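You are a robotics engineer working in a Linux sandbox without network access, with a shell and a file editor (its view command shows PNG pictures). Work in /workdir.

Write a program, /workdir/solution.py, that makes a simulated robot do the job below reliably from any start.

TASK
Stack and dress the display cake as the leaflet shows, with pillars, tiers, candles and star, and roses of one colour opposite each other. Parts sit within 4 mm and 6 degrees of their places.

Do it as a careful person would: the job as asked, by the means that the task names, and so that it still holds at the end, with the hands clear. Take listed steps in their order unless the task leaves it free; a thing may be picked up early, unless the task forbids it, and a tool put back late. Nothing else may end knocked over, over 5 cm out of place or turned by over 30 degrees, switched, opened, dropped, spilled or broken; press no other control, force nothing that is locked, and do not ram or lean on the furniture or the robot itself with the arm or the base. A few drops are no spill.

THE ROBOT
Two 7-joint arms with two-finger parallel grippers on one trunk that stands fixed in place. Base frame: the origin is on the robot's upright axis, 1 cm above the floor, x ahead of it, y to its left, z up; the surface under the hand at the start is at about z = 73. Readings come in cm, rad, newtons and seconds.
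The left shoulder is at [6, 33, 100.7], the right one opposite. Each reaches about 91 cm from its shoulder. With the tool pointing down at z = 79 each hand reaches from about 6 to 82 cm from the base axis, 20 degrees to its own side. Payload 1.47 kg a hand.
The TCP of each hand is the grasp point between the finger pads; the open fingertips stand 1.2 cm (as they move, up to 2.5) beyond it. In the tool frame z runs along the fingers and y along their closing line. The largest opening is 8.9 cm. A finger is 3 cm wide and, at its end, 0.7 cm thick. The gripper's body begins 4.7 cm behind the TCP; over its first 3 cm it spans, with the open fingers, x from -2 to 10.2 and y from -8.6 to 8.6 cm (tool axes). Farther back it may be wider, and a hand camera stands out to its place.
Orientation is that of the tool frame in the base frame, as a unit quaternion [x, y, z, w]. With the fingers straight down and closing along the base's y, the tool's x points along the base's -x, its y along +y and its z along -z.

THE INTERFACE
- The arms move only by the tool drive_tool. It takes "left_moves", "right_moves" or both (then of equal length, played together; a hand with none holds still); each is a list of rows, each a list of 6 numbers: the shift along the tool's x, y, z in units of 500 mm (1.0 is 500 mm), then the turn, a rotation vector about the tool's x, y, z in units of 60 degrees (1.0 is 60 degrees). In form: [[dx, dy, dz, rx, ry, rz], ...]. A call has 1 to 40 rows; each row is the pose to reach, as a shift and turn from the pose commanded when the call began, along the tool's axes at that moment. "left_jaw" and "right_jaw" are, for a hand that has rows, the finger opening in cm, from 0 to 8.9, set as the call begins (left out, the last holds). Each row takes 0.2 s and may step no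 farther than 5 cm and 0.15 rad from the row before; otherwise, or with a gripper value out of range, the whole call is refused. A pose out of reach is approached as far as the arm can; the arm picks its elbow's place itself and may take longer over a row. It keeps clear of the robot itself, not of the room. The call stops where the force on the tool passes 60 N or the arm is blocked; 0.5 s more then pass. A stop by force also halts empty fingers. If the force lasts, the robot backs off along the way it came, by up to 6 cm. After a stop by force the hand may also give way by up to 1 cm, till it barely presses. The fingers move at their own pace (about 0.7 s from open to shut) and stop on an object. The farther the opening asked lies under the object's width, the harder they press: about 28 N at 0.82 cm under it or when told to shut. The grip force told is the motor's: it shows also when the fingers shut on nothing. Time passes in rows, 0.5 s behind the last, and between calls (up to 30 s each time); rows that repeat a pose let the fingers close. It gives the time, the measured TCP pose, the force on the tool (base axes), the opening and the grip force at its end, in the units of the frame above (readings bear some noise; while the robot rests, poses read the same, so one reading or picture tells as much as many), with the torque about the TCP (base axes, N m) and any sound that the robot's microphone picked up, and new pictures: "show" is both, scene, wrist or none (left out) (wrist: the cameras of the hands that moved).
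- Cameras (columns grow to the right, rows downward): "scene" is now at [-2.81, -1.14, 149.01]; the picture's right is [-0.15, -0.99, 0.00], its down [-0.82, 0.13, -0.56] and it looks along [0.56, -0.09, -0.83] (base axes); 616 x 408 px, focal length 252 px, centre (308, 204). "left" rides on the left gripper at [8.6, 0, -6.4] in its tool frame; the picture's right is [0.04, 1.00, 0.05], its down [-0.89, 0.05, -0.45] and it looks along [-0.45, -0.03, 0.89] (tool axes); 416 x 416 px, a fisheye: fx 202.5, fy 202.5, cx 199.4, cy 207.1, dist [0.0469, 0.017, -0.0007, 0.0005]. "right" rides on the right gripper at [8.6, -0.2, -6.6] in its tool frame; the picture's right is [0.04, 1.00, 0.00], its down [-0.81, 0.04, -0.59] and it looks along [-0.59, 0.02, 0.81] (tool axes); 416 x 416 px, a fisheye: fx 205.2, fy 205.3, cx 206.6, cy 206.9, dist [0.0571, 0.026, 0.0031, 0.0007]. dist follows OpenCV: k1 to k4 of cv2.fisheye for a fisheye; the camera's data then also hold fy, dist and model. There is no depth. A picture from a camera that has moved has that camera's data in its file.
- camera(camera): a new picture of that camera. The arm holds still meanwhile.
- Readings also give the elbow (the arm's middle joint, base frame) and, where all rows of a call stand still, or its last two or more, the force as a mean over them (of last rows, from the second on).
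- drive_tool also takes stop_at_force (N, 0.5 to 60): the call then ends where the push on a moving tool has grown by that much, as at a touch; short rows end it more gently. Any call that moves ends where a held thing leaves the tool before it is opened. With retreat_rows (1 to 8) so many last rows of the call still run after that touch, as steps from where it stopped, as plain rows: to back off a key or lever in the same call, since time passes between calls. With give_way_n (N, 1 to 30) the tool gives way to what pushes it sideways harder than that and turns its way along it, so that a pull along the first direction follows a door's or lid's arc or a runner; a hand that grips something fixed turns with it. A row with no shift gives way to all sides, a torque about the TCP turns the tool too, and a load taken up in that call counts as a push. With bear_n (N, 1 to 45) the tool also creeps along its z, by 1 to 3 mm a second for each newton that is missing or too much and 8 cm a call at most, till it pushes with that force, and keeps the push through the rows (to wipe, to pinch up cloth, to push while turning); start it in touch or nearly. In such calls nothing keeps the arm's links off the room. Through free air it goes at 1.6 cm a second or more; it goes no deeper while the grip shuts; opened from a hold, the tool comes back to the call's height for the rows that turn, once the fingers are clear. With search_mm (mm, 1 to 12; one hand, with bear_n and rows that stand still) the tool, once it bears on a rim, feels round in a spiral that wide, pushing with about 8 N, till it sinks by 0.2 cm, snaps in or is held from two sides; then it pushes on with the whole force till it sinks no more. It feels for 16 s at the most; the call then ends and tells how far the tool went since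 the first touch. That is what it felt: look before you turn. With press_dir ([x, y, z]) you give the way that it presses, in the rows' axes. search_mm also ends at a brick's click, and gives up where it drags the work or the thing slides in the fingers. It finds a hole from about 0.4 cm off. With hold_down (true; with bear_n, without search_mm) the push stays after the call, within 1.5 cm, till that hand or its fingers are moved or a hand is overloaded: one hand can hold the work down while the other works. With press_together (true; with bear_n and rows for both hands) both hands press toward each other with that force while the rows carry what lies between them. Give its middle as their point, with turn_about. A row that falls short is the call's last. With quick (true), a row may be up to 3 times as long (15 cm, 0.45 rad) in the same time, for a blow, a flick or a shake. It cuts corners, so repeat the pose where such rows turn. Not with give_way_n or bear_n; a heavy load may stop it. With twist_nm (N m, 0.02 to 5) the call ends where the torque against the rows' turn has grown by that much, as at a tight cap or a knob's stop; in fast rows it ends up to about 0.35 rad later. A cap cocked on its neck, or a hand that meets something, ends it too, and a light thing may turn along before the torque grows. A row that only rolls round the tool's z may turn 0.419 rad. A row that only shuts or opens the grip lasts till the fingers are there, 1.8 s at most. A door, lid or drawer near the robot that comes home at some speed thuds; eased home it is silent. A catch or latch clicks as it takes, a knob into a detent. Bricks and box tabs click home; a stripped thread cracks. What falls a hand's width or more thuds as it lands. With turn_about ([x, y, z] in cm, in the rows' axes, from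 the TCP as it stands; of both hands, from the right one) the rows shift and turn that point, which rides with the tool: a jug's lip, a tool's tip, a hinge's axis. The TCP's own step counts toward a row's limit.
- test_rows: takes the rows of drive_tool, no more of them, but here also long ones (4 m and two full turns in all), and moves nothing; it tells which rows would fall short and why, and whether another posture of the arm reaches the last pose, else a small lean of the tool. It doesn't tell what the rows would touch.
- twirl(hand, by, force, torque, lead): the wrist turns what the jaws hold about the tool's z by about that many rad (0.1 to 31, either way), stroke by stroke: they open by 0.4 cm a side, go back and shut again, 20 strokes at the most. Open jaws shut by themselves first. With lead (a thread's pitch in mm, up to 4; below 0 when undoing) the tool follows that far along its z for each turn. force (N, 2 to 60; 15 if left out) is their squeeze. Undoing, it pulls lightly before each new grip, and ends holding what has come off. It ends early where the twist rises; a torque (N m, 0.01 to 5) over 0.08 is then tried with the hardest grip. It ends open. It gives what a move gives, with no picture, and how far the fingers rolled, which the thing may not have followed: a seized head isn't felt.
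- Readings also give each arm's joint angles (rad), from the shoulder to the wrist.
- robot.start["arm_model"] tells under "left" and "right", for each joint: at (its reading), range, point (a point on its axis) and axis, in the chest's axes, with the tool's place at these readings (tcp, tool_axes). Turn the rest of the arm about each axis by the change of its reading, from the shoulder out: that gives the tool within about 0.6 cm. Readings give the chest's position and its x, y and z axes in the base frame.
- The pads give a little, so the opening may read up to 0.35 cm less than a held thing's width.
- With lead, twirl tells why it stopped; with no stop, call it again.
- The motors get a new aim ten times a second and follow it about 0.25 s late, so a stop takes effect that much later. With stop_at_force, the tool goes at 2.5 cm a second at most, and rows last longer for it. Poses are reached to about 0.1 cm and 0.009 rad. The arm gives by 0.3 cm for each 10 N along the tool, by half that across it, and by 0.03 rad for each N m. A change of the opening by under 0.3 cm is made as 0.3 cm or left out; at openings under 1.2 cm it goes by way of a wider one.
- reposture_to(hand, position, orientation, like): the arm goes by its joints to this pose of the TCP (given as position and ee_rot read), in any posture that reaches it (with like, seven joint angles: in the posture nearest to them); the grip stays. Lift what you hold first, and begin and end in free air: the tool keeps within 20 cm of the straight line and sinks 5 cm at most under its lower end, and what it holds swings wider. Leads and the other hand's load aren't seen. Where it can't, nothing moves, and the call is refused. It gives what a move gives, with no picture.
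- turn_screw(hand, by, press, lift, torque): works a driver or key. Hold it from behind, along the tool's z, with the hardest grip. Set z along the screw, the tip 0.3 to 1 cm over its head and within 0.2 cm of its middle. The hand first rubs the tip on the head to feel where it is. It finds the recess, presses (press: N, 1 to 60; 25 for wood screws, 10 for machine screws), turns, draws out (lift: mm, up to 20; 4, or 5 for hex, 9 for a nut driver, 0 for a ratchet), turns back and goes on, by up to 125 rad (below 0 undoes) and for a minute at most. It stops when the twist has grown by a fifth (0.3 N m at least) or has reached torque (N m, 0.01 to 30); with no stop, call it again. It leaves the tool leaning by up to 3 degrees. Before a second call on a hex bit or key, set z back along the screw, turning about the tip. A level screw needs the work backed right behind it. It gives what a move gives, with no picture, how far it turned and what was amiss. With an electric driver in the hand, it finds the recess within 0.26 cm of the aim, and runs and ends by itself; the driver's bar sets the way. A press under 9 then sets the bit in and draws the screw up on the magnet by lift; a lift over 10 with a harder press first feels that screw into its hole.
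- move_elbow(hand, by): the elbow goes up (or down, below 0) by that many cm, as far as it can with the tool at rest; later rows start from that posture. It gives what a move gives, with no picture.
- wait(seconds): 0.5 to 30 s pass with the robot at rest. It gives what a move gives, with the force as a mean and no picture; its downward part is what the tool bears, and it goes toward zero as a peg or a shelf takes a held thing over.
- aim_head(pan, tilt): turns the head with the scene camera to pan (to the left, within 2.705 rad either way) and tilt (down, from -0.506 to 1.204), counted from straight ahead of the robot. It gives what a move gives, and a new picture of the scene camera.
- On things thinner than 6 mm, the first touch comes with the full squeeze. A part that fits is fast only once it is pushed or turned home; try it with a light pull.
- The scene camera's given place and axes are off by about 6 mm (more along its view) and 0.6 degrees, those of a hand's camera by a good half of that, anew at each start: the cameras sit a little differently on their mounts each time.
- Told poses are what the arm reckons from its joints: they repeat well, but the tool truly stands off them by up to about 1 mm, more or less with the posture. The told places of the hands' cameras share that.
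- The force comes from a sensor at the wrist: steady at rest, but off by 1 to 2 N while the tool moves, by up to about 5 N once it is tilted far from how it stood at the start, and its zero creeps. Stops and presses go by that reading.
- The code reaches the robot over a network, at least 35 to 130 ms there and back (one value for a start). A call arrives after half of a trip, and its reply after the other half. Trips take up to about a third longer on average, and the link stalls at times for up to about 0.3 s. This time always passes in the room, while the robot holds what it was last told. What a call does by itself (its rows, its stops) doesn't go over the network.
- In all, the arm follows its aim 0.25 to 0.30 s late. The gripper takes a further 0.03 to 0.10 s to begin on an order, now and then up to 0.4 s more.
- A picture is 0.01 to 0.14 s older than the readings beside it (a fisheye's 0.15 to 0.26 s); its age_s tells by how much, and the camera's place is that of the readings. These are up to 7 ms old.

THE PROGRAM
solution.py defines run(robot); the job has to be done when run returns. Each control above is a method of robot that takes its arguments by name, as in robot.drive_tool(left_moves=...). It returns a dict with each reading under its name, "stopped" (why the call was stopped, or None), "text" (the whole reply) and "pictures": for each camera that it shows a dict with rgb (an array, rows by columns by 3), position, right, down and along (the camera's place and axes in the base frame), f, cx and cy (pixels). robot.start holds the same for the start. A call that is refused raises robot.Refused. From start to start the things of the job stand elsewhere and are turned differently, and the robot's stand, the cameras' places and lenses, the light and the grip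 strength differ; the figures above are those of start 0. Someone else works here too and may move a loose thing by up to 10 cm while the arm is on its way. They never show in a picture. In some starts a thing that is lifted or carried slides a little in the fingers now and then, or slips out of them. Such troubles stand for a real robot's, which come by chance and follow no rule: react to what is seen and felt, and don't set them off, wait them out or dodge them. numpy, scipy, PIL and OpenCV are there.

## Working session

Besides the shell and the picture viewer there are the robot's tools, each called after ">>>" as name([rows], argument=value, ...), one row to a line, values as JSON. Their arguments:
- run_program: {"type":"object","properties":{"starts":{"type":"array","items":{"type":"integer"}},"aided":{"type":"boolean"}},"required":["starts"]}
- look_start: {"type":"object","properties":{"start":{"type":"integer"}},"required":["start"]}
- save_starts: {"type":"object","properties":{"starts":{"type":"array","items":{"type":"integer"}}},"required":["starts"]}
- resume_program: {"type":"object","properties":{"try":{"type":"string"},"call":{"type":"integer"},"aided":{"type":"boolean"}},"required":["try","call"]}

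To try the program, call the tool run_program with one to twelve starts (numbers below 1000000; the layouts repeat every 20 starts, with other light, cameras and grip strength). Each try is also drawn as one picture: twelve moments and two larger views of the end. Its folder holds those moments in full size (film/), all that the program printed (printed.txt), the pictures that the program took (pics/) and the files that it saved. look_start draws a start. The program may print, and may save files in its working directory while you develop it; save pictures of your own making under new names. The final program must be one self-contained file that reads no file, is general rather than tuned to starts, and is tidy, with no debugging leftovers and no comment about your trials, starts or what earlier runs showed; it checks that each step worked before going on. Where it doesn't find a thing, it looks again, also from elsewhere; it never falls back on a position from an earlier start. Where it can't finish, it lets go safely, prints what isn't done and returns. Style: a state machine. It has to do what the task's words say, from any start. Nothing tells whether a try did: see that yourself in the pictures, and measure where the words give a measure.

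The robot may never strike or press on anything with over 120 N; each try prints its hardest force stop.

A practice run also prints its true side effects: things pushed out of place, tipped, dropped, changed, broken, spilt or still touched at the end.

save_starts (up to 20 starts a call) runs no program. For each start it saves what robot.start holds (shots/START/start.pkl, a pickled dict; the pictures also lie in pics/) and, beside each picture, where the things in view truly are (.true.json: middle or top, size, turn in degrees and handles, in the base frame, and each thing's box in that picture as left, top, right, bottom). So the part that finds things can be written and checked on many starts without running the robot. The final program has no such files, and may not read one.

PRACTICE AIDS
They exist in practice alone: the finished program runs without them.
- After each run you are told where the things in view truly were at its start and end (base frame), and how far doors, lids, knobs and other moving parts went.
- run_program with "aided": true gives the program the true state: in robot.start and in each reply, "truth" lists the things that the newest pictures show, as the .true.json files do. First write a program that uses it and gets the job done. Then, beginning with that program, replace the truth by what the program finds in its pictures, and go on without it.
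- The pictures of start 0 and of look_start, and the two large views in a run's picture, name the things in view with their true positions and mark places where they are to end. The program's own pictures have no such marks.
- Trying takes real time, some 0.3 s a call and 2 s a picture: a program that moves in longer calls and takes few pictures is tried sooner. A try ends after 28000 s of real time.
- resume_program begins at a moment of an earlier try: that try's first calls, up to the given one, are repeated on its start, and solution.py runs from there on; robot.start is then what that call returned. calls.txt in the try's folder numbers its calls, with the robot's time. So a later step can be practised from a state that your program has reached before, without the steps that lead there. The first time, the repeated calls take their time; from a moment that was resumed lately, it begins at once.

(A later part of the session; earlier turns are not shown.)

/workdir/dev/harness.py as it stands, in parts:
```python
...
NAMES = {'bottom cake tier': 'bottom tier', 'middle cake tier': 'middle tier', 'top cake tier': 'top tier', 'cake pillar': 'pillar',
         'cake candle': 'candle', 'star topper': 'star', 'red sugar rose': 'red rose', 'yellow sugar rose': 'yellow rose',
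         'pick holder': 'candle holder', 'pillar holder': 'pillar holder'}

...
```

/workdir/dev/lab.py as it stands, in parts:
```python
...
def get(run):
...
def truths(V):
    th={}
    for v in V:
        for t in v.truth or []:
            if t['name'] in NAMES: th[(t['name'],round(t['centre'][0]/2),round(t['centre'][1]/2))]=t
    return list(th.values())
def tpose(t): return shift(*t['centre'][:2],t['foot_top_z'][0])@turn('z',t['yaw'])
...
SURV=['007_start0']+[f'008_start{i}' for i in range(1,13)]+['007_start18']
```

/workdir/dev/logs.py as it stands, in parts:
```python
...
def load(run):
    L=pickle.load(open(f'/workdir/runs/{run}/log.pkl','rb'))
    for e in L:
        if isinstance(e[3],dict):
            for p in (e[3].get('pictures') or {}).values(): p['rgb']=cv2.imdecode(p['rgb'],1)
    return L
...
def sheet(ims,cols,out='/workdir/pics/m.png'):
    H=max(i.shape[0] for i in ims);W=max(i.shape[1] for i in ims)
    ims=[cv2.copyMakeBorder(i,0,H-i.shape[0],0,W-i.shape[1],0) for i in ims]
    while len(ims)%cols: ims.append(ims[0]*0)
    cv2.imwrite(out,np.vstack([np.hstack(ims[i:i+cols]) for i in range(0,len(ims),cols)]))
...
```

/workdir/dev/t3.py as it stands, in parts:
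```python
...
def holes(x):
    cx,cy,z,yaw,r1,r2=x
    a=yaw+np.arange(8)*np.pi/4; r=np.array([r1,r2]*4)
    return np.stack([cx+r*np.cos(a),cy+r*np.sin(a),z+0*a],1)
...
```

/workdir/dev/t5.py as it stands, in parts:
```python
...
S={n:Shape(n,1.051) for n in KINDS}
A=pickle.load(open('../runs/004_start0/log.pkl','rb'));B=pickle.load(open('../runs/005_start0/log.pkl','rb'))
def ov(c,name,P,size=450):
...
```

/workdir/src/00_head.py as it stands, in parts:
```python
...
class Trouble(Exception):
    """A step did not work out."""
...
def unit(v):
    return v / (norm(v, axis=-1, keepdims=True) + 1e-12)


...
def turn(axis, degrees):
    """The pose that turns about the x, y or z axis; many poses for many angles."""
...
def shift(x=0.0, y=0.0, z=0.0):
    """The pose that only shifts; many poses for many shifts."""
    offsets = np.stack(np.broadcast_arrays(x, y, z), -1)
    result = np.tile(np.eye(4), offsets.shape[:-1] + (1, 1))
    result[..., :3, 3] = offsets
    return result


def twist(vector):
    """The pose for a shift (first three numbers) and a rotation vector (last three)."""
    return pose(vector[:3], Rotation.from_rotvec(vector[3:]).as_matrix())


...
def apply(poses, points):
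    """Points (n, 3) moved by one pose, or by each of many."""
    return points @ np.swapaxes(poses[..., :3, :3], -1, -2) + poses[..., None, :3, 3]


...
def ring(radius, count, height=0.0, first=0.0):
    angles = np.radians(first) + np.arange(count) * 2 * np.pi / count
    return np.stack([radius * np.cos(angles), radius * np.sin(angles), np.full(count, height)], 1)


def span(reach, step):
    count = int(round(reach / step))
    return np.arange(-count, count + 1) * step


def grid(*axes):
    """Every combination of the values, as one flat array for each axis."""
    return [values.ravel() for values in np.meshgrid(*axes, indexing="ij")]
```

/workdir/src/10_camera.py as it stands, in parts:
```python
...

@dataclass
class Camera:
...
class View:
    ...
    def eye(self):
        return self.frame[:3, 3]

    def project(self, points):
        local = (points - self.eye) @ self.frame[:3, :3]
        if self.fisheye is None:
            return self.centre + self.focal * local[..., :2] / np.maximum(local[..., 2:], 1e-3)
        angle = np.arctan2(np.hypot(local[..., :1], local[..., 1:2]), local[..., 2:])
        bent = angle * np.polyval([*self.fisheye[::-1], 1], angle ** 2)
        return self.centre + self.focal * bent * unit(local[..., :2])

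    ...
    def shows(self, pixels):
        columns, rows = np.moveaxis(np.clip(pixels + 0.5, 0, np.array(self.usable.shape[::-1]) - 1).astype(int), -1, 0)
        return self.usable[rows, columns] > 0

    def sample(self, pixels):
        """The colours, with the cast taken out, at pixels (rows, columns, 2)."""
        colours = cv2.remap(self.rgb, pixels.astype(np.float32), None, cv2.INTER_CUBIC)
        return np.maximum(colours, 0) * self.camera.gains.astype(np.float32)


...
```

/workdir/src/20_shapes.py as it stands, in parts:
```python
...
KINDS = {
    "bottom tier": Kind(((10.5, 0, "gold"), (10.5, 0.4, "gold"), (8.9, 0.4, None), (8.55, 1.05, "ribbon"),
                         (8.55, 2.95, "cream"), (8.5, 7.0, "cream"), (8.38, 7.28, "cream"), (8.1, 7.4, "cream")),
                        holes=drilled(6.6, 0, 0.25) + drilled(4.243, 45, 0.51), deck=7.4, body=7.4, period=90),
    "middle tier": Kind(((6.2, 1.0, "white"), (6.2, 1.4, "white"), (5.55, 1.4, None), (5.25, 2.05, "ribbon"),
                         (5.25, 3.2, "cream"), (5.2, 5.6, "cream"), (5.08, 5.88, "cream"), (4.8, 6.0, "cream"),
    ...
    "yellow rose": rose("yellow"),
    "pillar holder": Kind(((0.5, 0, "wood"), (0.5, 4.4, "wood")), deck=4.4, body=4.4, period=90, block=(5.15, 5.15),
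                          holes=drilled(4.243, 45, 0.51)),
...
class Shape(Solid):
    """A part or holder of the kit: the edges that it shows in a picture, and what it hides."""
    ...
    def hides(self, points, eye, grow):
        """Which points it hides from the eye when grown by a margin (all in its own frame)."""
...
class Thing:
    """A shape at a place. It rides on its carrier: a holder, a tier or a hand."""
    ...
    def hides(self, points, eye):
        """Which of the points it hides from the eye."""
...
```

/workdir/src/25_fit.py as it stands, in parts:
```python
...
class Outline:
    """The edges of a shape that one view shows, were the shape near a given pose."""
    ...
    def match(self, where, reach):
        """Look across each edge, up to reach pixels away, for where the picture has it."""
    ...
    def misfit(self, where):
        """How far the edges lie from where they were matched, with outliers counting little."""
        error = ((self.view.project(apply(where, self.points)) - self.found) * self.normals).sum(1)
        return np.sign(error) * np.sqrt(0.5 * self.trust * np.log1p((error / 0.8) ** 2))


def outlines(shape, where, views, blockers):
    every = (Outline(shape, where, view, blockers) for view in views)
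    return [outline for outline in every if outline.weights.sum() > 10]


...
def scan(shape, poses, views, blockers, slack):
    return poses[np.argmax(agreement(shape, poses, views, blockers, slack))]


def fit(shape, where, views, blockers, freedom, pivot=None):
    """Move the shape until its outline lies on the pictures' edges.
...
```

>>> run_program(starts=[13,14,15,16,17,19], aided=true)

```text
start 13: the program ran to its end; ended at 120 s after 75 calls; force stops 0; side effects: none; picture: runs/009_start13/film.png
truly, at the start (base frame, cm): bottom cake tier middle [54.3, -0.6, 78.3], turned -89.0 degrees; cake pillar middle [37.9, 25.0, 79.8], turned 57.0 degrees; cake pillar middle [43.8, 24.7, 79.8], turned -82.0 degrees; cake pillar middle [37.6, 19.1, 79.8], turned -9.0 degrees; cake pillar middle [43.5, 18.8, 79.8], turned -140.0 degrees; yellow sugar rose middle [53.3, -38.7, 76.5], turned -69.0 degrees; red sugar rose middle [71.0, -17.6, 76.5], turned -82.0 degrees; yellow sugar rose middle [46.5, -35.2, 76.5], turned -112.0 degrees; red sugar rose middle [68.4, -37.5, 76.5], turned -70.0 degrees; middle cake tier middle [59.6, 21.9, 78.9], turned -61.0 degrees; top cake tier middle [36.5, -4.7, 76.9], turned 174.0 degrees; cake candle middle [57.1, -17.6, 79.6], turned -173.0 degrees; cake candle middle [58.3, -22.4, 79.6], turned 63.0 degrees; cake candle middle [62.8, -16.1, 79.6], turned 63.0 degrees; cake candle middle [65.3, -25.7, 79.6], turned -50.0 degrees; star topper middle [64.0, -20.9, 79.6], turned 71.0 degrees
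truly, at the end (base frame, cm): bottom cake tier middle [54.3, -0.6, 78.3], turned -89.0 degrees; cake pillar middle [37.9, 25.0, 79.8], turned 57.0 degrees; cake pillar middle [43.8, 24.7, 79.8], turned -82.0 degrees; cake pillar middle [37.6, 19.1, 79.8], turned -9.0 degrees; cake pillar middle [43.5, 18.8, 79.8], turned -140.0 degrees; yellow sugar rose middle [53.3, -38.7, 76.5], turned -69.0 degrees; red sugar rose middle [71.0, -17.6, 76.5], turned -82.0 degrees; yellow sugar rose middle [46.5, -35.2, 76.5], turned -112.0 degrees; red sugar rose middle [68.4, -37.5, 76.5], turned -70.0 degrees; middle cake tier middle [59.6, 21.9, 78.9], turned -61.0 degrees; top cake tier middle [36.5, -4.7, 76.9], turned 174.0 degrees; cake candle middle [57.1, -17.6, 79.6], turned -173.0 degrees; cake candle middle [58.3, -22.4, 79.6], turned 63.0 degrees; cake candle middle [62.8, -16.1, 79.6], turned 63.0 degrees; cake candle middle [65.3, -25.7, 79.6], turned -50.0 degrees; star topper middle [64.0, -20.9, 79.6], turned 71.0 degrees

start 14: the program ran to its end; ended at 115 s after 73 calls; force stops 0; side effects: none; picture: runs/009_start14/film.png
truly, at the start (base frame, cm): bottom cake tier middle [48.9, -3.9, 77.0], turned -110.0 degrees; cake pillar middle [25.6, 26.8, 78.6], turned 2.0 degrees; cake pillar middle [31.3, 28.8, 78.6], turned 144.0 degrees; cake pillar middle [27.6, 21.1, 78.6], turned 58.0 degrees; cake pillar middle [33.3, 23.1, 78.6], turned -178.0 degrees; red sugar rose middle [50.4, -36.6, 75.1], turned 141.0 degrees; yellow sugar rose middle [61.5, -17.9, 75.1], turned 146.0 degrees; red sugar rose middle [60.7, -32.3, 75.1], turned -179.0 degrees; yellow sugar rose middle [29.7, -31.0, 75.1], turned -59.0 degrees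; middle cake tier middle [43.1, -24.5, 77.6], turned -63.0 degrees; top cake tier middle [29.7, -13.7, 75.6], turned 88.0 degrees; cake candle middle [52.4, 17.5, 78.3], turned -120.0 degrees; cake candle middle [47.7, 19.3, 78.3], turned 1.0 degrees; cake candle middle [50.2, 11.9, 78.3], turned -78.0 degrees; cake candle middle [40.8, 15.5, 78.3], turned 59.0 degrees; star topper middle [45.5, 13.7, 78.4], turned -144.0 degrees
truly, at the end (base frame, cm): bottom cake tier middle [48.9, -3.9, 77.0], turned -110.0 degrees; cake pillar middle [25.6, 26.8, 78.6], turned 2.0 degrees; cake pillar middle [31.3, 28.8, 78.6], turned 144.0 degrees; cake pillar middle [27.6, 21.1, 78.6], turned 58.0 degrees; cake pillar middle [33.3, 23.1, 78.6], turned -178.0 degrees; red sugar rose middle [50.4, -36.6, 75.1], turned 141.0 degrees; yellow sugar rose middle [61.5, -17.9, 75.1], turned 146.0 degrees; red sugar rose middle [60.7, -32.3, 75.1], turned -179.0 degrees; yellow sugar rose middle [29.7, -31.0, 75.1], turned -59.0 degrees; middle cake tier middle [43.1, -24.5, 77.6], turned -63.0 degrees; top cake tier middle [29.7, -13.7, 75.6], turned 88.0 degrees; cake candle middle [52.4, 17.5, 78.3], turned -120.0 degrees; cake candle middle [47.7, 19.3, 78.3], turned 1.0 degrees; cake candle middle [50.2, 11.9, 78.3], turned -78.0 degrees; cake candle middle [40.8, 15.5, 78.3], turned 59.0 degrees; star topper middle [45.5, 13.7, 78.4], turned -144.0 degrees

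start 15: the program ran to its end; ended at 117 s after 76 calls; force stops 0; side effects: none; picture: runs/009_start15/film.png
truly, at the start (base frame, cm): bottom cake tier middle [41.4, -11.7, 78.4], turned -83.0 degrees; cake pillar middle [47.9, 12.7, 79.8], turned 74.0 degrees; cake pillar middle [52.6, 9.4, 79.8], turned 129.0 degrees; cake pillar middle [44.6, 7.9, 79.8], turned 113.0 degrees; cake pillar middle [49.4, 4.6, 79.8], turned 179.0 degrees; red sugar rose middle [23.9, -26.2, 76.6], turned -123.0 degrees; yellow sugar rose middle [57.3, -30.4, 76.6], turned 120.0 degrees; red sugar rose middle [62.7, -29.8, 76.6], turned -14.0 degrees; yellow sugar rose middle [43.0, -45.9, 76.6], turned 92.0 degrees; middle cake tier middle [32.2, 12.3, 78.9], turned -89.0 degrees; top cake tier middle [25.8, -15.1, 77.0], turned 76.0 degrees; cake candle middle [44.5, -28.7, 79.6], turned -60.0 degrees; cake candle middle [44.3, -33.5, 79.6], turned 169.0 degrees; cake candle middle [50.3, -28.9, 79.6], turned 16.0 degrees; cake candle middle [49.9, -38.5, 79.6], turned -7.0 degrees; star topper middle [50.1, -33.7, 79.7], turned -20.0 degrees
truly, at the end (base frame, cm): bottom cake tier middle [41.4, -11.7, 78.4], turned -83.0 degrees; cake pillar middle [47.9, 12.7, 79.8], turned 74.0 degrees; cake pillar middle [52.6, 9.4, 79.8], turned 129.0 degrees; cake pillar middle [44.6, 7.9, 79.8], turned 113.0 degrees; cake pillar middle [49.4, 4.6, 79.8], turned 179.0 degrees; red sugar rose middle [23.9, -26.2, 76.6], turned -123.0 degrees; yellow sugar rose middle [57.3, -30.4, 76.6], turned 120.0 degrees; red sugar rose middle [62.7, -29.8, 76.6], turned -14.0 degrees; yellow sugar rose middle [43.0, -45.9, 76.6], turned 92.0 degrees; middle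 cake tier middle [32.2, 12.3, 78.9], turned -89.0 degrees; top cake tier middle [25.8, -15.1, 77.0], turned 76.0 degrees; cake candle middle [44.5, -28.7, 79.6], turned -60.0 degrees; cake candle middle [44.3, -33.5, 79.6], turned 169.0 degrees; cake candle middle [50.3, -28.9, 79.6], turned 16.0 degrees; cake candle middle [49.9, -38.5, 79.6], turned -7.0 degrees; star topper middle [50.1, -33.7, 79.7], turned -20.0 degrees

start 16: the program ran to its end; ended at 115 s after 74 calls; force stops 0; side effects: none; picture: runs/009_start16/film.png
truly, at the start (base frame, cm): bottom cake tier middle [49.3, -3.6, 78.2], turned -106.0 degrees; cake pillar middle [41.5, -24.6, 79.7], turned -71.0 degrees; cake pillar middle [47.0, -22.7, 79.7], turned 120.0 degrees; cake pillar middle [43.4, -30.2, 79.7], turned 92.0 degrees; cake pillar middle [48.9, -28.3, 79.7], turned -54.0 degrees; red sugar rose middle [32.4, 4.0, 76.4], turned -91.0 degrees; yellow sugar rose middle [61.8, -30.6, 76.4], turned 26.0 degrees; red sugar rose middle [29.2, -34.5, 76.4], turned -89.0 degrees; yellow sugar rose middle [33.8, -10.4, 76.4], turned -36.0 degrees; middle cake tier middle [38.7, 25.0, 78.8], turned -49.0 degrees; top cake tier middle [26.2, -16.7, 76.8], turned 142.0 degrees; cake candle middle [62.6, 18.9, 79.4], turned -170.0 degrees; cake candle middle [57.7, 18.3, 79.4], turned -65.0 degrees; cake candle middle [63.3, 13.0, 79.4], turned 131.0 degrees; cake candle middle [53.6, 11.9, 79.4], turned 125.0 degrees; star topper middle [58.4, 12.4, 79.5], turned 48.0 degrees
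truly, at the end (base frame, cm): bottom cake tier middle [49.3, -3.6, 78.2], turned -106.0 degrees; cake pillar middle [41.5, -24.6, 79.7], turned -71.0 degrees; cake pillar middle [47.0, -22.7, 79.7], turned 120.0 degrees; cake pillar middle [43.4, -30.2, 79.7], turned 92.0 degrees; cake pillar middle [48.9, -28.3, 79.7], turned -54.0 degrees; red sugar rose middle [32.4, 4.0, 76.4], turned -91.0 degrees; yellow sugar rose middle [61.8, -30.6, 76.4], turned 26.0 degrees; red sugar rose middle [29.2, -34.5, 76.4], turned -89.0 degrees; yellow sugar rose middle [33.8, -10.4, 76.4], turned -36.0 degrees; middle cake tier middle [38.7, 25.0, 78.8], turned -49.0 degrees; top cake tier middle [26.2, -16.7, 76.8], turned 142.0 degrees; cake candle middle [62.6, 18.9, 79.4], turned -170.0 degrees; cake candle middle [57.7, 18.3, 79.4], turned -65.0 degrees; cake candle middle [63.3, 13.0, 79.4], turned 131.0 degrees; cake candle middle [53.6, 11.9, 79.4], turned 125.0 degrees; star topper middle [58.4, 12.4, 79.5], turned 48.0 degrees

start 17: the program ran to its end; ended at 107 s after 70 calls; force stops 0; side effects: none; picture: runs/009_start17/film.png
truly, at the start (base frame, cm): bottom cake tier middle [66.2, -12.6, 77.1], turned 72.0 degrees; cake pillar middle [72.6, 14.0, 78.7], turned -103.0 degrees; cake pillar middle [78.4, 11.2, 78.7], turned 27.0 degrees; cake pillar middle [69.9, 8.1, 78.7], turned 19.0 degrees; cake pillar middle [75.7, 5.4, 78.7], turned -175.0 degrees; red sugar rose middle [74.3, -38.8, 75.1], turned 107.0 degrees; yellow sugar rose middle [60.8, -43.4, 75.1], turned -159.0 degrees; red sugar rose middle [50.8, -15.7, 75.1], turned -69.0 degrees; yellow sugar rose middle [46.1, -41.9, 75.1], turned 92.0 degrees; middle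 cake tier middle [54.0, 10.1, 77.7], turned -122.0 degrees; top cake tier middle [47.8, -3.0, 75.6], turned -101.0 degrees; cake candle middle [62.8, -27.3, 78.5], turned -101.0 degrees; cake candle middle [61.5, -32.5, 78.5], turned 71.0 degrees; cake candle middle [69.0, -28.9, 78.5], turned 62.0 degrees; cake candle middle [66.4, -39.3, 78.5], turned -29.0 degrees; star topper middle [67.7, -34.1, 78.5], turned 173.0 degrees
truly, at the end (base frame, cm): bottom cake tier middle [66.2, -12.6, 77.1], turned 72.0 degrees; cake pillar middle [72.6, 14.0, 78.7], turned -103.0 degrees; cake pillar middle [78.4, 11.2, 78.7], turned 27.0 degrees; cake pillar middle [69.9, 8.1, 78.7], turned 19.0 degrees; cake pillar middle [75.7, 5.4, 78.7], turned -175.0 degrees; red sugar rose middle [74.3, -38.8, 75.1], turned 107.0 degrees; yellow sugar rose middle [60.8, -43.4, 75.1], turned -159.0 degrees; red sugar rose middle [50.8, -15.7, 75.1], turned -69.0 degrees; yellow sugar rose middle [46.1, -41.9, 75.1], turned 92.0 degrees; middle cake tier middle [54.0, 10.1, 77.7], turned -122.0 degrees; top cake tier middle [47.8, -3.0, 75.6], turned -101.0 degrees; cake candle middle [62.8, -27.3, 78.5], turned -101.0 degrees; cake candle middle [61.5, -32.5, 78.5], turned 71.0 degrees; cake candle middle [69.0, -28.9, 78.5], turned 62.0 degrees; cake candle middle [66.4, -39.3, 78.5], turned -29.0 degrees; star topper middle [67.7, -34.1, 78.5], turned 173.0 degrees

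start 19: the program ran to its end; ended at 129 s after 74 calls; force stops 0; side effects: none; picture: runs/009_start19/film.png
truly, at the start (base frame, cm): bottom cake tier middle [51.1, -13.1, 77.2], turned -113.0 degrees; cake pillar middle [41.9, -28.1, 78.7], turned -58.0 degrees; cake pillar middle [47.4, -30.2, 78.7], turned -129.0 degrees; cake pillar middle [39.8, -33.6, 78.7], turned -84.0 degrees; cake pillar middle [45.2, -35.7, 78.7], turned 2.0 degrees; red sugar rose middle [47.6, -47.8, 75.4], turned 134.0 degrees; yellow sugar rose middle [59.3, -31.6, 75.4], turned -77.0 degrees; red sugar rose middle [34.8, -15.4, 75.4], turned -47.0 degrees; yellow sugar rose middle [67.4, -19.5, 75.4], turned -28.0 degrees; middle cake tier middle [43.4, 16.3, 77.8], turned -79.0 degrees; top cake tier middle [35.7, -5.4, 75.8], turned 11.0 degrees; cake candle middle [62.1, 18.4, 78.5], turned 25.0 degrees; cake candle middle [60.3, 13.8, 78.5], turned -96.0 degrees; cake candle middle [67.5, 16.3, 78.5], turned -11.0 degrees; cake candle middle [64.0, 7.1, 78.5], turned 151.0 degrees; star topper middle [65.8, 11.7, 78.5], turned -177.0 degrees
truly, at the end (base frame, cm): bottom cake tier middle [51.1, -13.1, 77.2], turned -113.0 degrees; cake pillar middle [41.9, -28.1, 78.7], turned -58.0 degrees; cake pillar middle [47.4, -30.2, 78.7], turned -129.0 degrees; cake pillar middle [39.8, -33.6, 78.7], turned -84.0 degrees; cake pillar middle [45.2, -35.7, 78.7], turned 2.0 degrees; red sugar rose middle [47.6, -47.8, 75.4], turned 134.0 degrees; yellow sugar rose middle [59.3, -31.6, 75.4], turned -77.0 degrees; red sugar rose middle [34.8, -15.4, 75.4], turned -47.0 degrees; yellow sugar rose middle [67.4, -19.5, 75.4], turned -28.0 degrees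; middle cake tier middle [43.4, 16.3, 77.8], turned -79.0 degrees; top cake tier middle [35.7, -5.4, 75.8], turned 11.0 degrees; cake candle middle [62.1, 18.4, 78.5], turned 25.0 degrees; cake candle middle [60.3, 13.8, 78.5], turned -96.0 degrees; cake candle middle [67.5, 16.3, 78.5], turned -11.0 degrees; cake candle middle [64.0, 7.1, 78.5], turned 151.0 degrees; star topper middle [65.8, 11.7, 78.5], turned -177.0 degrees
```

```bash
cd /workdir/src && cat > 30_scene.py <<'E'
# ------------------------------------------------------------------------------------- scene

def calibrate(cake, views):
    """Set the hand cameras' mounts and colour gains from their views of the bottom tier's holes.

    Gives the pose of the tier's foot and the scale of the kit.
    """
    shape, deck = cake.shape, cake.pose @ shift(z=cake.shape.deck)
    cameras = list({view.camera.name: view.camera for view in views}.values())
    seen = []
    for view in views:
        where = scan(shape, shift(*grid(span(0.8, 0.2), span(0.8, 0.2))) @ cake.pose, [view], [], 0.2)
        where = fit(shape, where, [view], [], np.array([0.5, 0.5, 0.5, 0.01, 0.01, 0.03]), deck)
        for outline in outlines(shape, where, [view], []):
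            outline.match(where, 1.5)
            outline.trust *= outline.on_hole
            seen.append(outline)

    def errors(trial):
        turning, growth, own = trial[0], trial[1], trial[2:].reshape(len(cameras), 9)
        sized = turn("z", turning) @ np.diag([1 + growth] * 3 + [1]) @ shift(z=-shape.deck)
        result = [own[:, :3].ravel() / 0.4, own[:, 3:6].ravel() / 0.01]
        for camera, values in zip(cameras, own):
            camera.mount = twist(values[:6])
            place = shift(*values[6:]) @ deck @ sized
            result += [outline.misfit(place) for outline in seen if outline.view.camera is camera]
        return np.concatenate(result)

    best = least_squares(errors, np.zeros(2 + 9 * len(cameras)), method="lm")
    if best.cost > 0.15 * sum(outline.trust.sum() for outline in seen):
        raise Trouble("the views of the bottom tier do not agree")
    scale = shape.scale * (1 + best.x[1])
    deck = shift(*best.x[2:].reshape(-1, 9)[:, 6:].mean(0)) @ deck @ turn("z", best.x[0])
    return deck @ shift(z=-KINDS[shape.name].deck * scale), scale


def balance(cake, views):
    """Take out each camera's colour cast, by the icing on the bottom tier."""
    spots = apply(cake.pose, np.vstack([ring(radius * cake.shape.scale, 24, cake.shape.deck) for radius in (2, 5.5)]))
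    for camera in {view.camera.name: view.camera for view in views}.values():
        camera.gains = np.ones(3)
        colours = np.vstack([view.sample(view.project(spots)[None])[0][view.shows(view.project(spots))]
                             for view in views if view.camera is camera])
        if len(colours) > 20:
            unclipped = colours[colours.max(1) <= max(0.9, np.percentile(colours.max(1), 15))]
            gains = np.array(ICING) / np.median(unit(unclipped), 0)
            camera.gains = gains / gains.mean()


E
sed -i 's/^@dataclass$/@dataclass(eq=False)/' 10_camera.py
sed -i 's/^}$/}\nICING = (1.0, 0.95, 0.82)/' 10_camera.py
cd ../dev; sed -i "s/^SURV=.*/SURV=['007_start0']+[f'008_start{i}' for i in range(1,13)]+[f'009_start{i}' for i in range(13,18)]+['007_start18','009_start19']/" lab.py
cat > t7.py <<'E'
from lab import *
import pickle, collections
out={}; stats=collections.defaultdict(list)
for run in SURV:
    L,V,cams=get(run); T=truths(V); c=[t for t in T if t['name']=='bottom cake tier'][0]; s=c['size'][0]/21
    cake=Thing(Shape('bottom tier',s),tpose(c)); W=[v for v in V if v.camera.name!='scene' and Outline(cake.shape,cake.pose,v,[]).on_hole.sum()>60]
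    balance(cake,V[3:]); t0=time.time(); P,s2=calibrate(cake,W)
    print(run,(P-cake.pose)[:3,3],round(100*(s2/s-1),2),[cams[h].mount[:3,3] for h in('left','right')],[cams[h].gains for h in cams],round(time.time()-t0,1))
    out[run]=(cams,P,s2)
    S={n:Shape(n,s2) for n in KINDS}; th=[Thing(S[NAMES[t['name']]],tpose(t)) for t in T]
    for t in th:
        n=t.shape.name
        spots={'bottom tier':[('cream',ring(2,6,7.4)),('cream side',ring(8.55,12,5)),('board',ring(9.8,12,.45)),('ribbon',ring(8.6,12,2)),('table',ring(12,12,0))],'middle tier':[('dowel',ring(.2,2,8.65)),('plate',ring(5.95,8,1.45))],'pillar':[('pillar',ring(0,1,6)),('wood',ring(2,4,3.5))],'candle':[('wax',ring(0,1,5)),('wood',ring(1.7,4,1.8))],'star':[('star',ring(0,1,5.5))],'red rose':[('red',ring(.5,4,2.8))],'yellow rose':[('yellow',ring(.5,4,2.8))]}.get(n,[])
        for k,p in spots:
            p=apply(t.pose,p*s2)
            for v in V:
                if v.tag not in('cal','side'): continue
                ok=v.shows(v.project(p))&(norm(p-v.eye,axis=1)<45)
                for b in th:
                    if b is not t: ok&=~b.hides(p,v.eye)
                if 'tier' in n or k=='wood': ok&=~t.shape.hides(apply(inv(t.pose),p),apply(inv(t.pose),v.eye[None])[0],0)
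                stats[k].append(v.sample(v.project(p)[None])[0][ok])
pickle.dump(out,open('cals.pkl','wb'))
for k,c in stats.items():
    c=np.vstack(c); r,g,b=np.log(c+.02).T; q=[2,10,50,90,98]
    print(f'{k:11s}',len(c),'hue',np.percentile(np.degrees(np.arctan2(g-b,r-g)),q).round(),'str',np.percentile(np.hypot(r-g,g-b),q),'max',np.percentile(c.max(1),q))
E
python t7.py | sed 's/array//g'
```

```text
007_start0 [0.   0.07 0.04] 0.04 [([-0.11,  0.04,  0.18]), ([0.01, 0.02, 0.12])] [([1.01, 0.96, 1.03]), ([0.94, 0.99, 1.06]), ([0.93, 0.98, 1.1 ])] 0.7
008_start1 [-0.06 -0.02  0.02] 0.26 [([-0.37, -0.09,  0.17]), ([0.13, 0.08, 0.23])] [([0.95, 1.04, 1.01]), ([0.93, 1.03, 1.05]), ([1.01, 0.99, 1.  ])] 0.7
008_start2 [-0.06  0.01  0.02] -0.06 [([-0.19,  0.4 , -0.18]), ([ 0.1 , -0.34, -0.1 ])] [([0.98, 0.98, 1.04]), ([0.98, 0.99, 1.03]), ([0.91, 1.01, 1.08])] 0.7
008_start3 [-0.05  0.04 -0.01] 0.29 [([ 0.25,  0.17, -0.73]), ([ 0.11, -0.17, -0.51])] [([1.02, 1.  , 0.98]), ([0.92, 0.98, 1.09]), ([0.96, 0.99, 1.05])] 0.8
008_start4 [-0.   -0.06 -0.03] -0.14 [([-0.29,  0.16, -0.1 ]), ([ 0.05, -0.53,  0.17])] [([0.96, 0.97, 1.08]), ([1.03, 0.96, 1.01]), ([0.93, 1.  , 1.07])] 0.8
008_start5 [ 0.02 -0.03  0.02] -0.01 [([-0.26, -0.16,  0.55]), ([-0.27, -0.17,  0.01])] [([0.97, 0.98, 1.06]), ([1.01, 0.98, 1.01]), ([0.97, 0.98, 1.05])] 0.8
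008_start6 [0.01 0.02 0.08] 0.04 [([-0.13,  0.22, -0.22]), ([-0.02, -0.41, -0.78])] [([0.98, 0.97, 1.05]), ([0.87, 1.03, 1.1 ]), ([1.  , 1.03, 0.97])] 0.7
008_start7 [0.01 0.06 0.05] 0.01 [([0.45, 0.33, 0.03]), ([-0.07,  0.01,  0.44])] [([0.98, 1.  , 1.02]), ([0.86, 1.02, 1.12]), ([0.99, 0.99, 1.02])] 0.7
008_start8 [-0.06 -0.07 -0.03] -0.51 [([ 0.3 ,  0.05, -0.59]), ([-0.03, -0.08,  0.41])] [([0.94, 0.98, 1.08]), ([0.98, 1.01, 1.02]), ([0.95, 0.98, 1.07])] 0.6
008_start9 [-0.05 -0.03  0.02] 0.4 [([ 0.21,  0.11, -0.52]), ([ 0.28,  0.02, -0.2 ])] [([0.92, 1.  , 1.09]), ([0.99, 0.97, 1.04]), ([0.91, 0.99, 1.1 ])] 0.7
008_start10 [ 0.   -0.03 -0.  ] 0.2 [([-0.14,  0.02,  0.39]), ([-0.25,  0.11,  0.14])] [([0.98, 1.  , 1.02]), ([0.96, 1.  , 1.04]), ([0.96, 1.  , 1.04])] 0.8
008_start11 [ 0.01  0.03 -0.  ] -0.09 [([-0.25, -0.34,  0.49]), ([-0.16, -0.16, -0.34])] [([0.95, 0.96, 1.09]), ([0.97, 0.97, 1.07]), ([0.99, 0.95, 1.07])] 0.7
008_start12 [ 0.05 -0.05  0.02] 0.17 [([ 0.38,  0.28, -0.08]), ([ 0.2 , -0.46, -0.28])] [([1.02, 0.96, 1.02]), ([0.98, 0.96, 1.05]), ([1.06, 0.95, 1.  ])] 0.8
009_start13 [-0.03 -0.06 -0.04] -0.16 [([-0.28,  0.13, -0.67]), ([ 0.22, -0.14,  0.14])] [([0.94, 1.03, 1.03]), ([0.97, 0.95, 1.08]), ([0.89, 1.02, 1.09])] 0.8
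009_start14 [-0.02  0.01  0.05] 0.05 [([0.17, 0.15, 0.39]), ([-0.11,  0.04, -0.83])] [([1.01, 0.97, 1.03]), ([0.91, 1.02, 1.08]), ([0.96, 1.01, 1.04])] 0.7
009_start15 [ 0.06  0.04 -0.02] 0.22 [([ 0.06, -0.21,  0.16]), ([ 0.14, -0.26, -0.47])] [([0.93, 0.99, 1.08]), ([1.04, 0.99, 0.97]), ([1.01, 0.99, 1.  ])] 0.7
009_start16 [0.02 0.05 0.05] -0.13 [([ 0.19, -0.02,  0.01]), ([ 0.3,  0.4, -0.4])] [([0.99, 0.97, 1.05]), ([1.  , 0.99, 1.01]), ([1.01, 0.96, 1.04])] 0.7
009_start17 [-0.01  0.01 -0.06] -0.04 [([0.28, 0.31, 0.55]), ([ 0.17, -0.08, -0.63])] [([0.95, 0.98, 1.07]), ([1.01, 0.99, 1.  ]), ([0.94, 0.99, 1.08])] 0.8
007_start18 [0.05 0.03 0.07] -0.15 [([-0.28,  0.15,  0.14]), ([ 0.3 , -0.52,  0.09])] [([1.02, 0.96, 1.02]), ([1.06, 1.01, 0.93]), ([1.  , 0.99, 1.01])] 0.9
009_start19 [ 0.07 -0.01  0.02] -0.19 [([-0.04, -0.2 , -0.73]), ([ 0.17, -0.01, -0.47])] [([0.99, 0.98, 1.02]), ([0.96, 0.99, 1.05]), ([0.94, 0.94, 1.12])] 0.8
cream       663 hue [ 66.  68.  72.  79. 108.] str [0.1  0.12 0.15 0.18 0.21] max [0.54 0.6  0.83 0.94 0.99]
cream side  858 hue [53. 57. 63. 68. 72.] str [0.11 0.13 0.19 0.31 0.49] max [0.36 0.4  0.56 0.71 0.8 ]
board       1358 hue [65. 69. 73. 79. 93.] str [0.17 0.47 0.89 1.14 1.39] max [0.34 0.39 0.51 0.9  0.99]
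ribbon      890 hue [34. 38. 49. 63. 69.] str [0.17 0.26 0.47 0.86 1.19] max [0.2  0.25 0.36 0.56 0.71]
table       2131 hue [10. 21. 48. 66. 71.] str [0.15 0.25 0.35 0.48 0.61] max [0.15 0.19 0.32 0.42 0.68]
pillar      643 hue [14. 38. 54. 66. 73.] str [0.03 0.05 0.11 0.18 0.22] max [0.34 0.4  0.51 0.62 0.69]
wood        5189 hue [46. 50. 57. 62. 65.] str [0.27 0.37 0.44 0.52 0.6 ] max [0.31 0.37 0.53 0.62 0.69]
yellow      1195 hue [73. 77. 80. 83. 84.] str [0.89 1.15 1.57 2.11 2.38] max [0.14 0.19 0.3  0.4  0.48]
red         1182 hue [-15.  -9.   4.  21.  30.] str [1.   1.2  1.45 1.82 2.1 ] max [0.11 0.15 0.25 0.34 0.4 ]
dowel       256 hue [36. 48. 56. 62. 79.] str [0.18 0.24 0.34 0.43 0.49] max [0.39 0.43 0.59 0.72 0.79]
plate       868 hue [-29.  32.  63.  91. 126.] str [0.01 0.02 0.05 0.1  0.14] max [0.26 0.36 0.58 0.74 0.83]
wax         849 hue [21. 26. 40. 54. 62.] str [0.82 0.88 1.04 1.4  1.7 ] max [0.34 0.42 0.53 0.63 0.69]
star        214 hue [53. 63. 70. 77. 80.] str [0.59 0.93 1.29 1.92 2.51] max [0.29 0.32 0.4  0.49 0.57]
```

```bash
cd /workdir/dev && cat > t8.py <<'E'
from lab import *
import pickle
from scipy.optimize import minimize
B=pickle.load(open('../runs/005_start0/log.pkl','rb'))
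print({t['name']:t for s in B for t in s[4] if t['name'] in('leaflet','pick holder','pillar holder')})
C=pickle.load(open('cals.pkl','rb')); ims=[]
for run in [SURV[i] for i in (0,3,11,18)]:
    L,V,cams=get(run)
    for h in cams: cams[h].mount,cams[h].gains=C[run][0][h].mount,C[run][0][h].gains
    P=C[run][1]; W=[v for v in V if v.tag in('cal','side')]
    def plane(x,k=0.25):
        b,a=np.meshgrid(np.arange(28,-28,-k),np.arange(34,-2,-k)); F=shift(P[0,3]+x[0],P[1,3],P[2,3])@turn('z',x[1])@turn('y',x[2])
        return apply(F,np.stack([0*a,b,a],-1).reshape(-1,3)).reshape(*a.shape,3)
    def mean(p):
        S=[];M=[]
        for v in W: uv=v.project(p); S.append(v.sample(uv)); M.append(v.shows(uv))
        S=np.array(S);M=np.array(M)[...,None]; return (S*M).sum(0)/(M.sum(0)+1e-6)
    def sharp(x):
        m=mean(plane(x,.5)[25:62,28:84]).mean(2); return -(np.diff(m,axis=0)**2).mean()-(np.diff(m,axis=1)**2).mean()
    x=min([(d,y,25) for d in np.arange(14,32,1.) for y in range(-16,17,4)],key=sharp)
    x=minimize(sharp,x,method='Nelder-Mead',options=dict(xatol=.05,initial_simplex=np.array(x)+np.vstack([np.zeros(3),np.diag([1,2,3])]))).x; print(run,x,C[run][2])
    p=plane(x,1/14); im=(mean(p)[...,::-1].clip(0,1)*255).astype(np.uint8).copy()
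    for a in range(0,34,5): cv2.line(im,(0,(34-a)*14),(999,(34-a)*14),(255,0,0),1); cv2.putText(im,str(a),(0,(34-a)*14),0,.4,(0,0,255))
    for b in range(-25,26,5): cv2.line(im,((28-b)*14,0),((28-b)*14,999),(255,0,0),1); cv2.putText(im,str(b),((28-b)*14,10),0,.4,(0,0,255))
    ims.append(im)
logs.sheet(ims,2)
E
python t8.py
```

```text
{'pick holder': {'name': 'pick holder', 'centre': [57.4, -26.2, 74.4], 'size': [15.1, 17.7, 2.7], 'yaw': -80.0, 'tilt': 0, 'foot_top_z': [73.0, 75.8]}, 'pillar holder': {'name': 'pillar holder', 'centre': [59.2, 21.3, 75.4], 'size': [11.9, 11.9, 4.6], 'yaw': -82.0, 'tilt': 0, 'foot_top_z': [73.0, 77.7]}, 'leaflet': {'name': 'leaflet', 'centre': [82.9, -4.4, 87.1], 'size': [44.4, 20.3, 28.0], 'yaw': -83.0, 'tilt': 0, 'foot_top_z': [73.0, 101.1]}}
007_start0 [16.54  6.74 30.18] 1.0527654127290376
008_start3 [20.33 -3.17 26.68] 0.9599399624603778
008_start11 [19.86  0.48 27.49] 1.0799613102123407
007_start18 [15.11 -6.6  25.62] 0.9319410063803487
```

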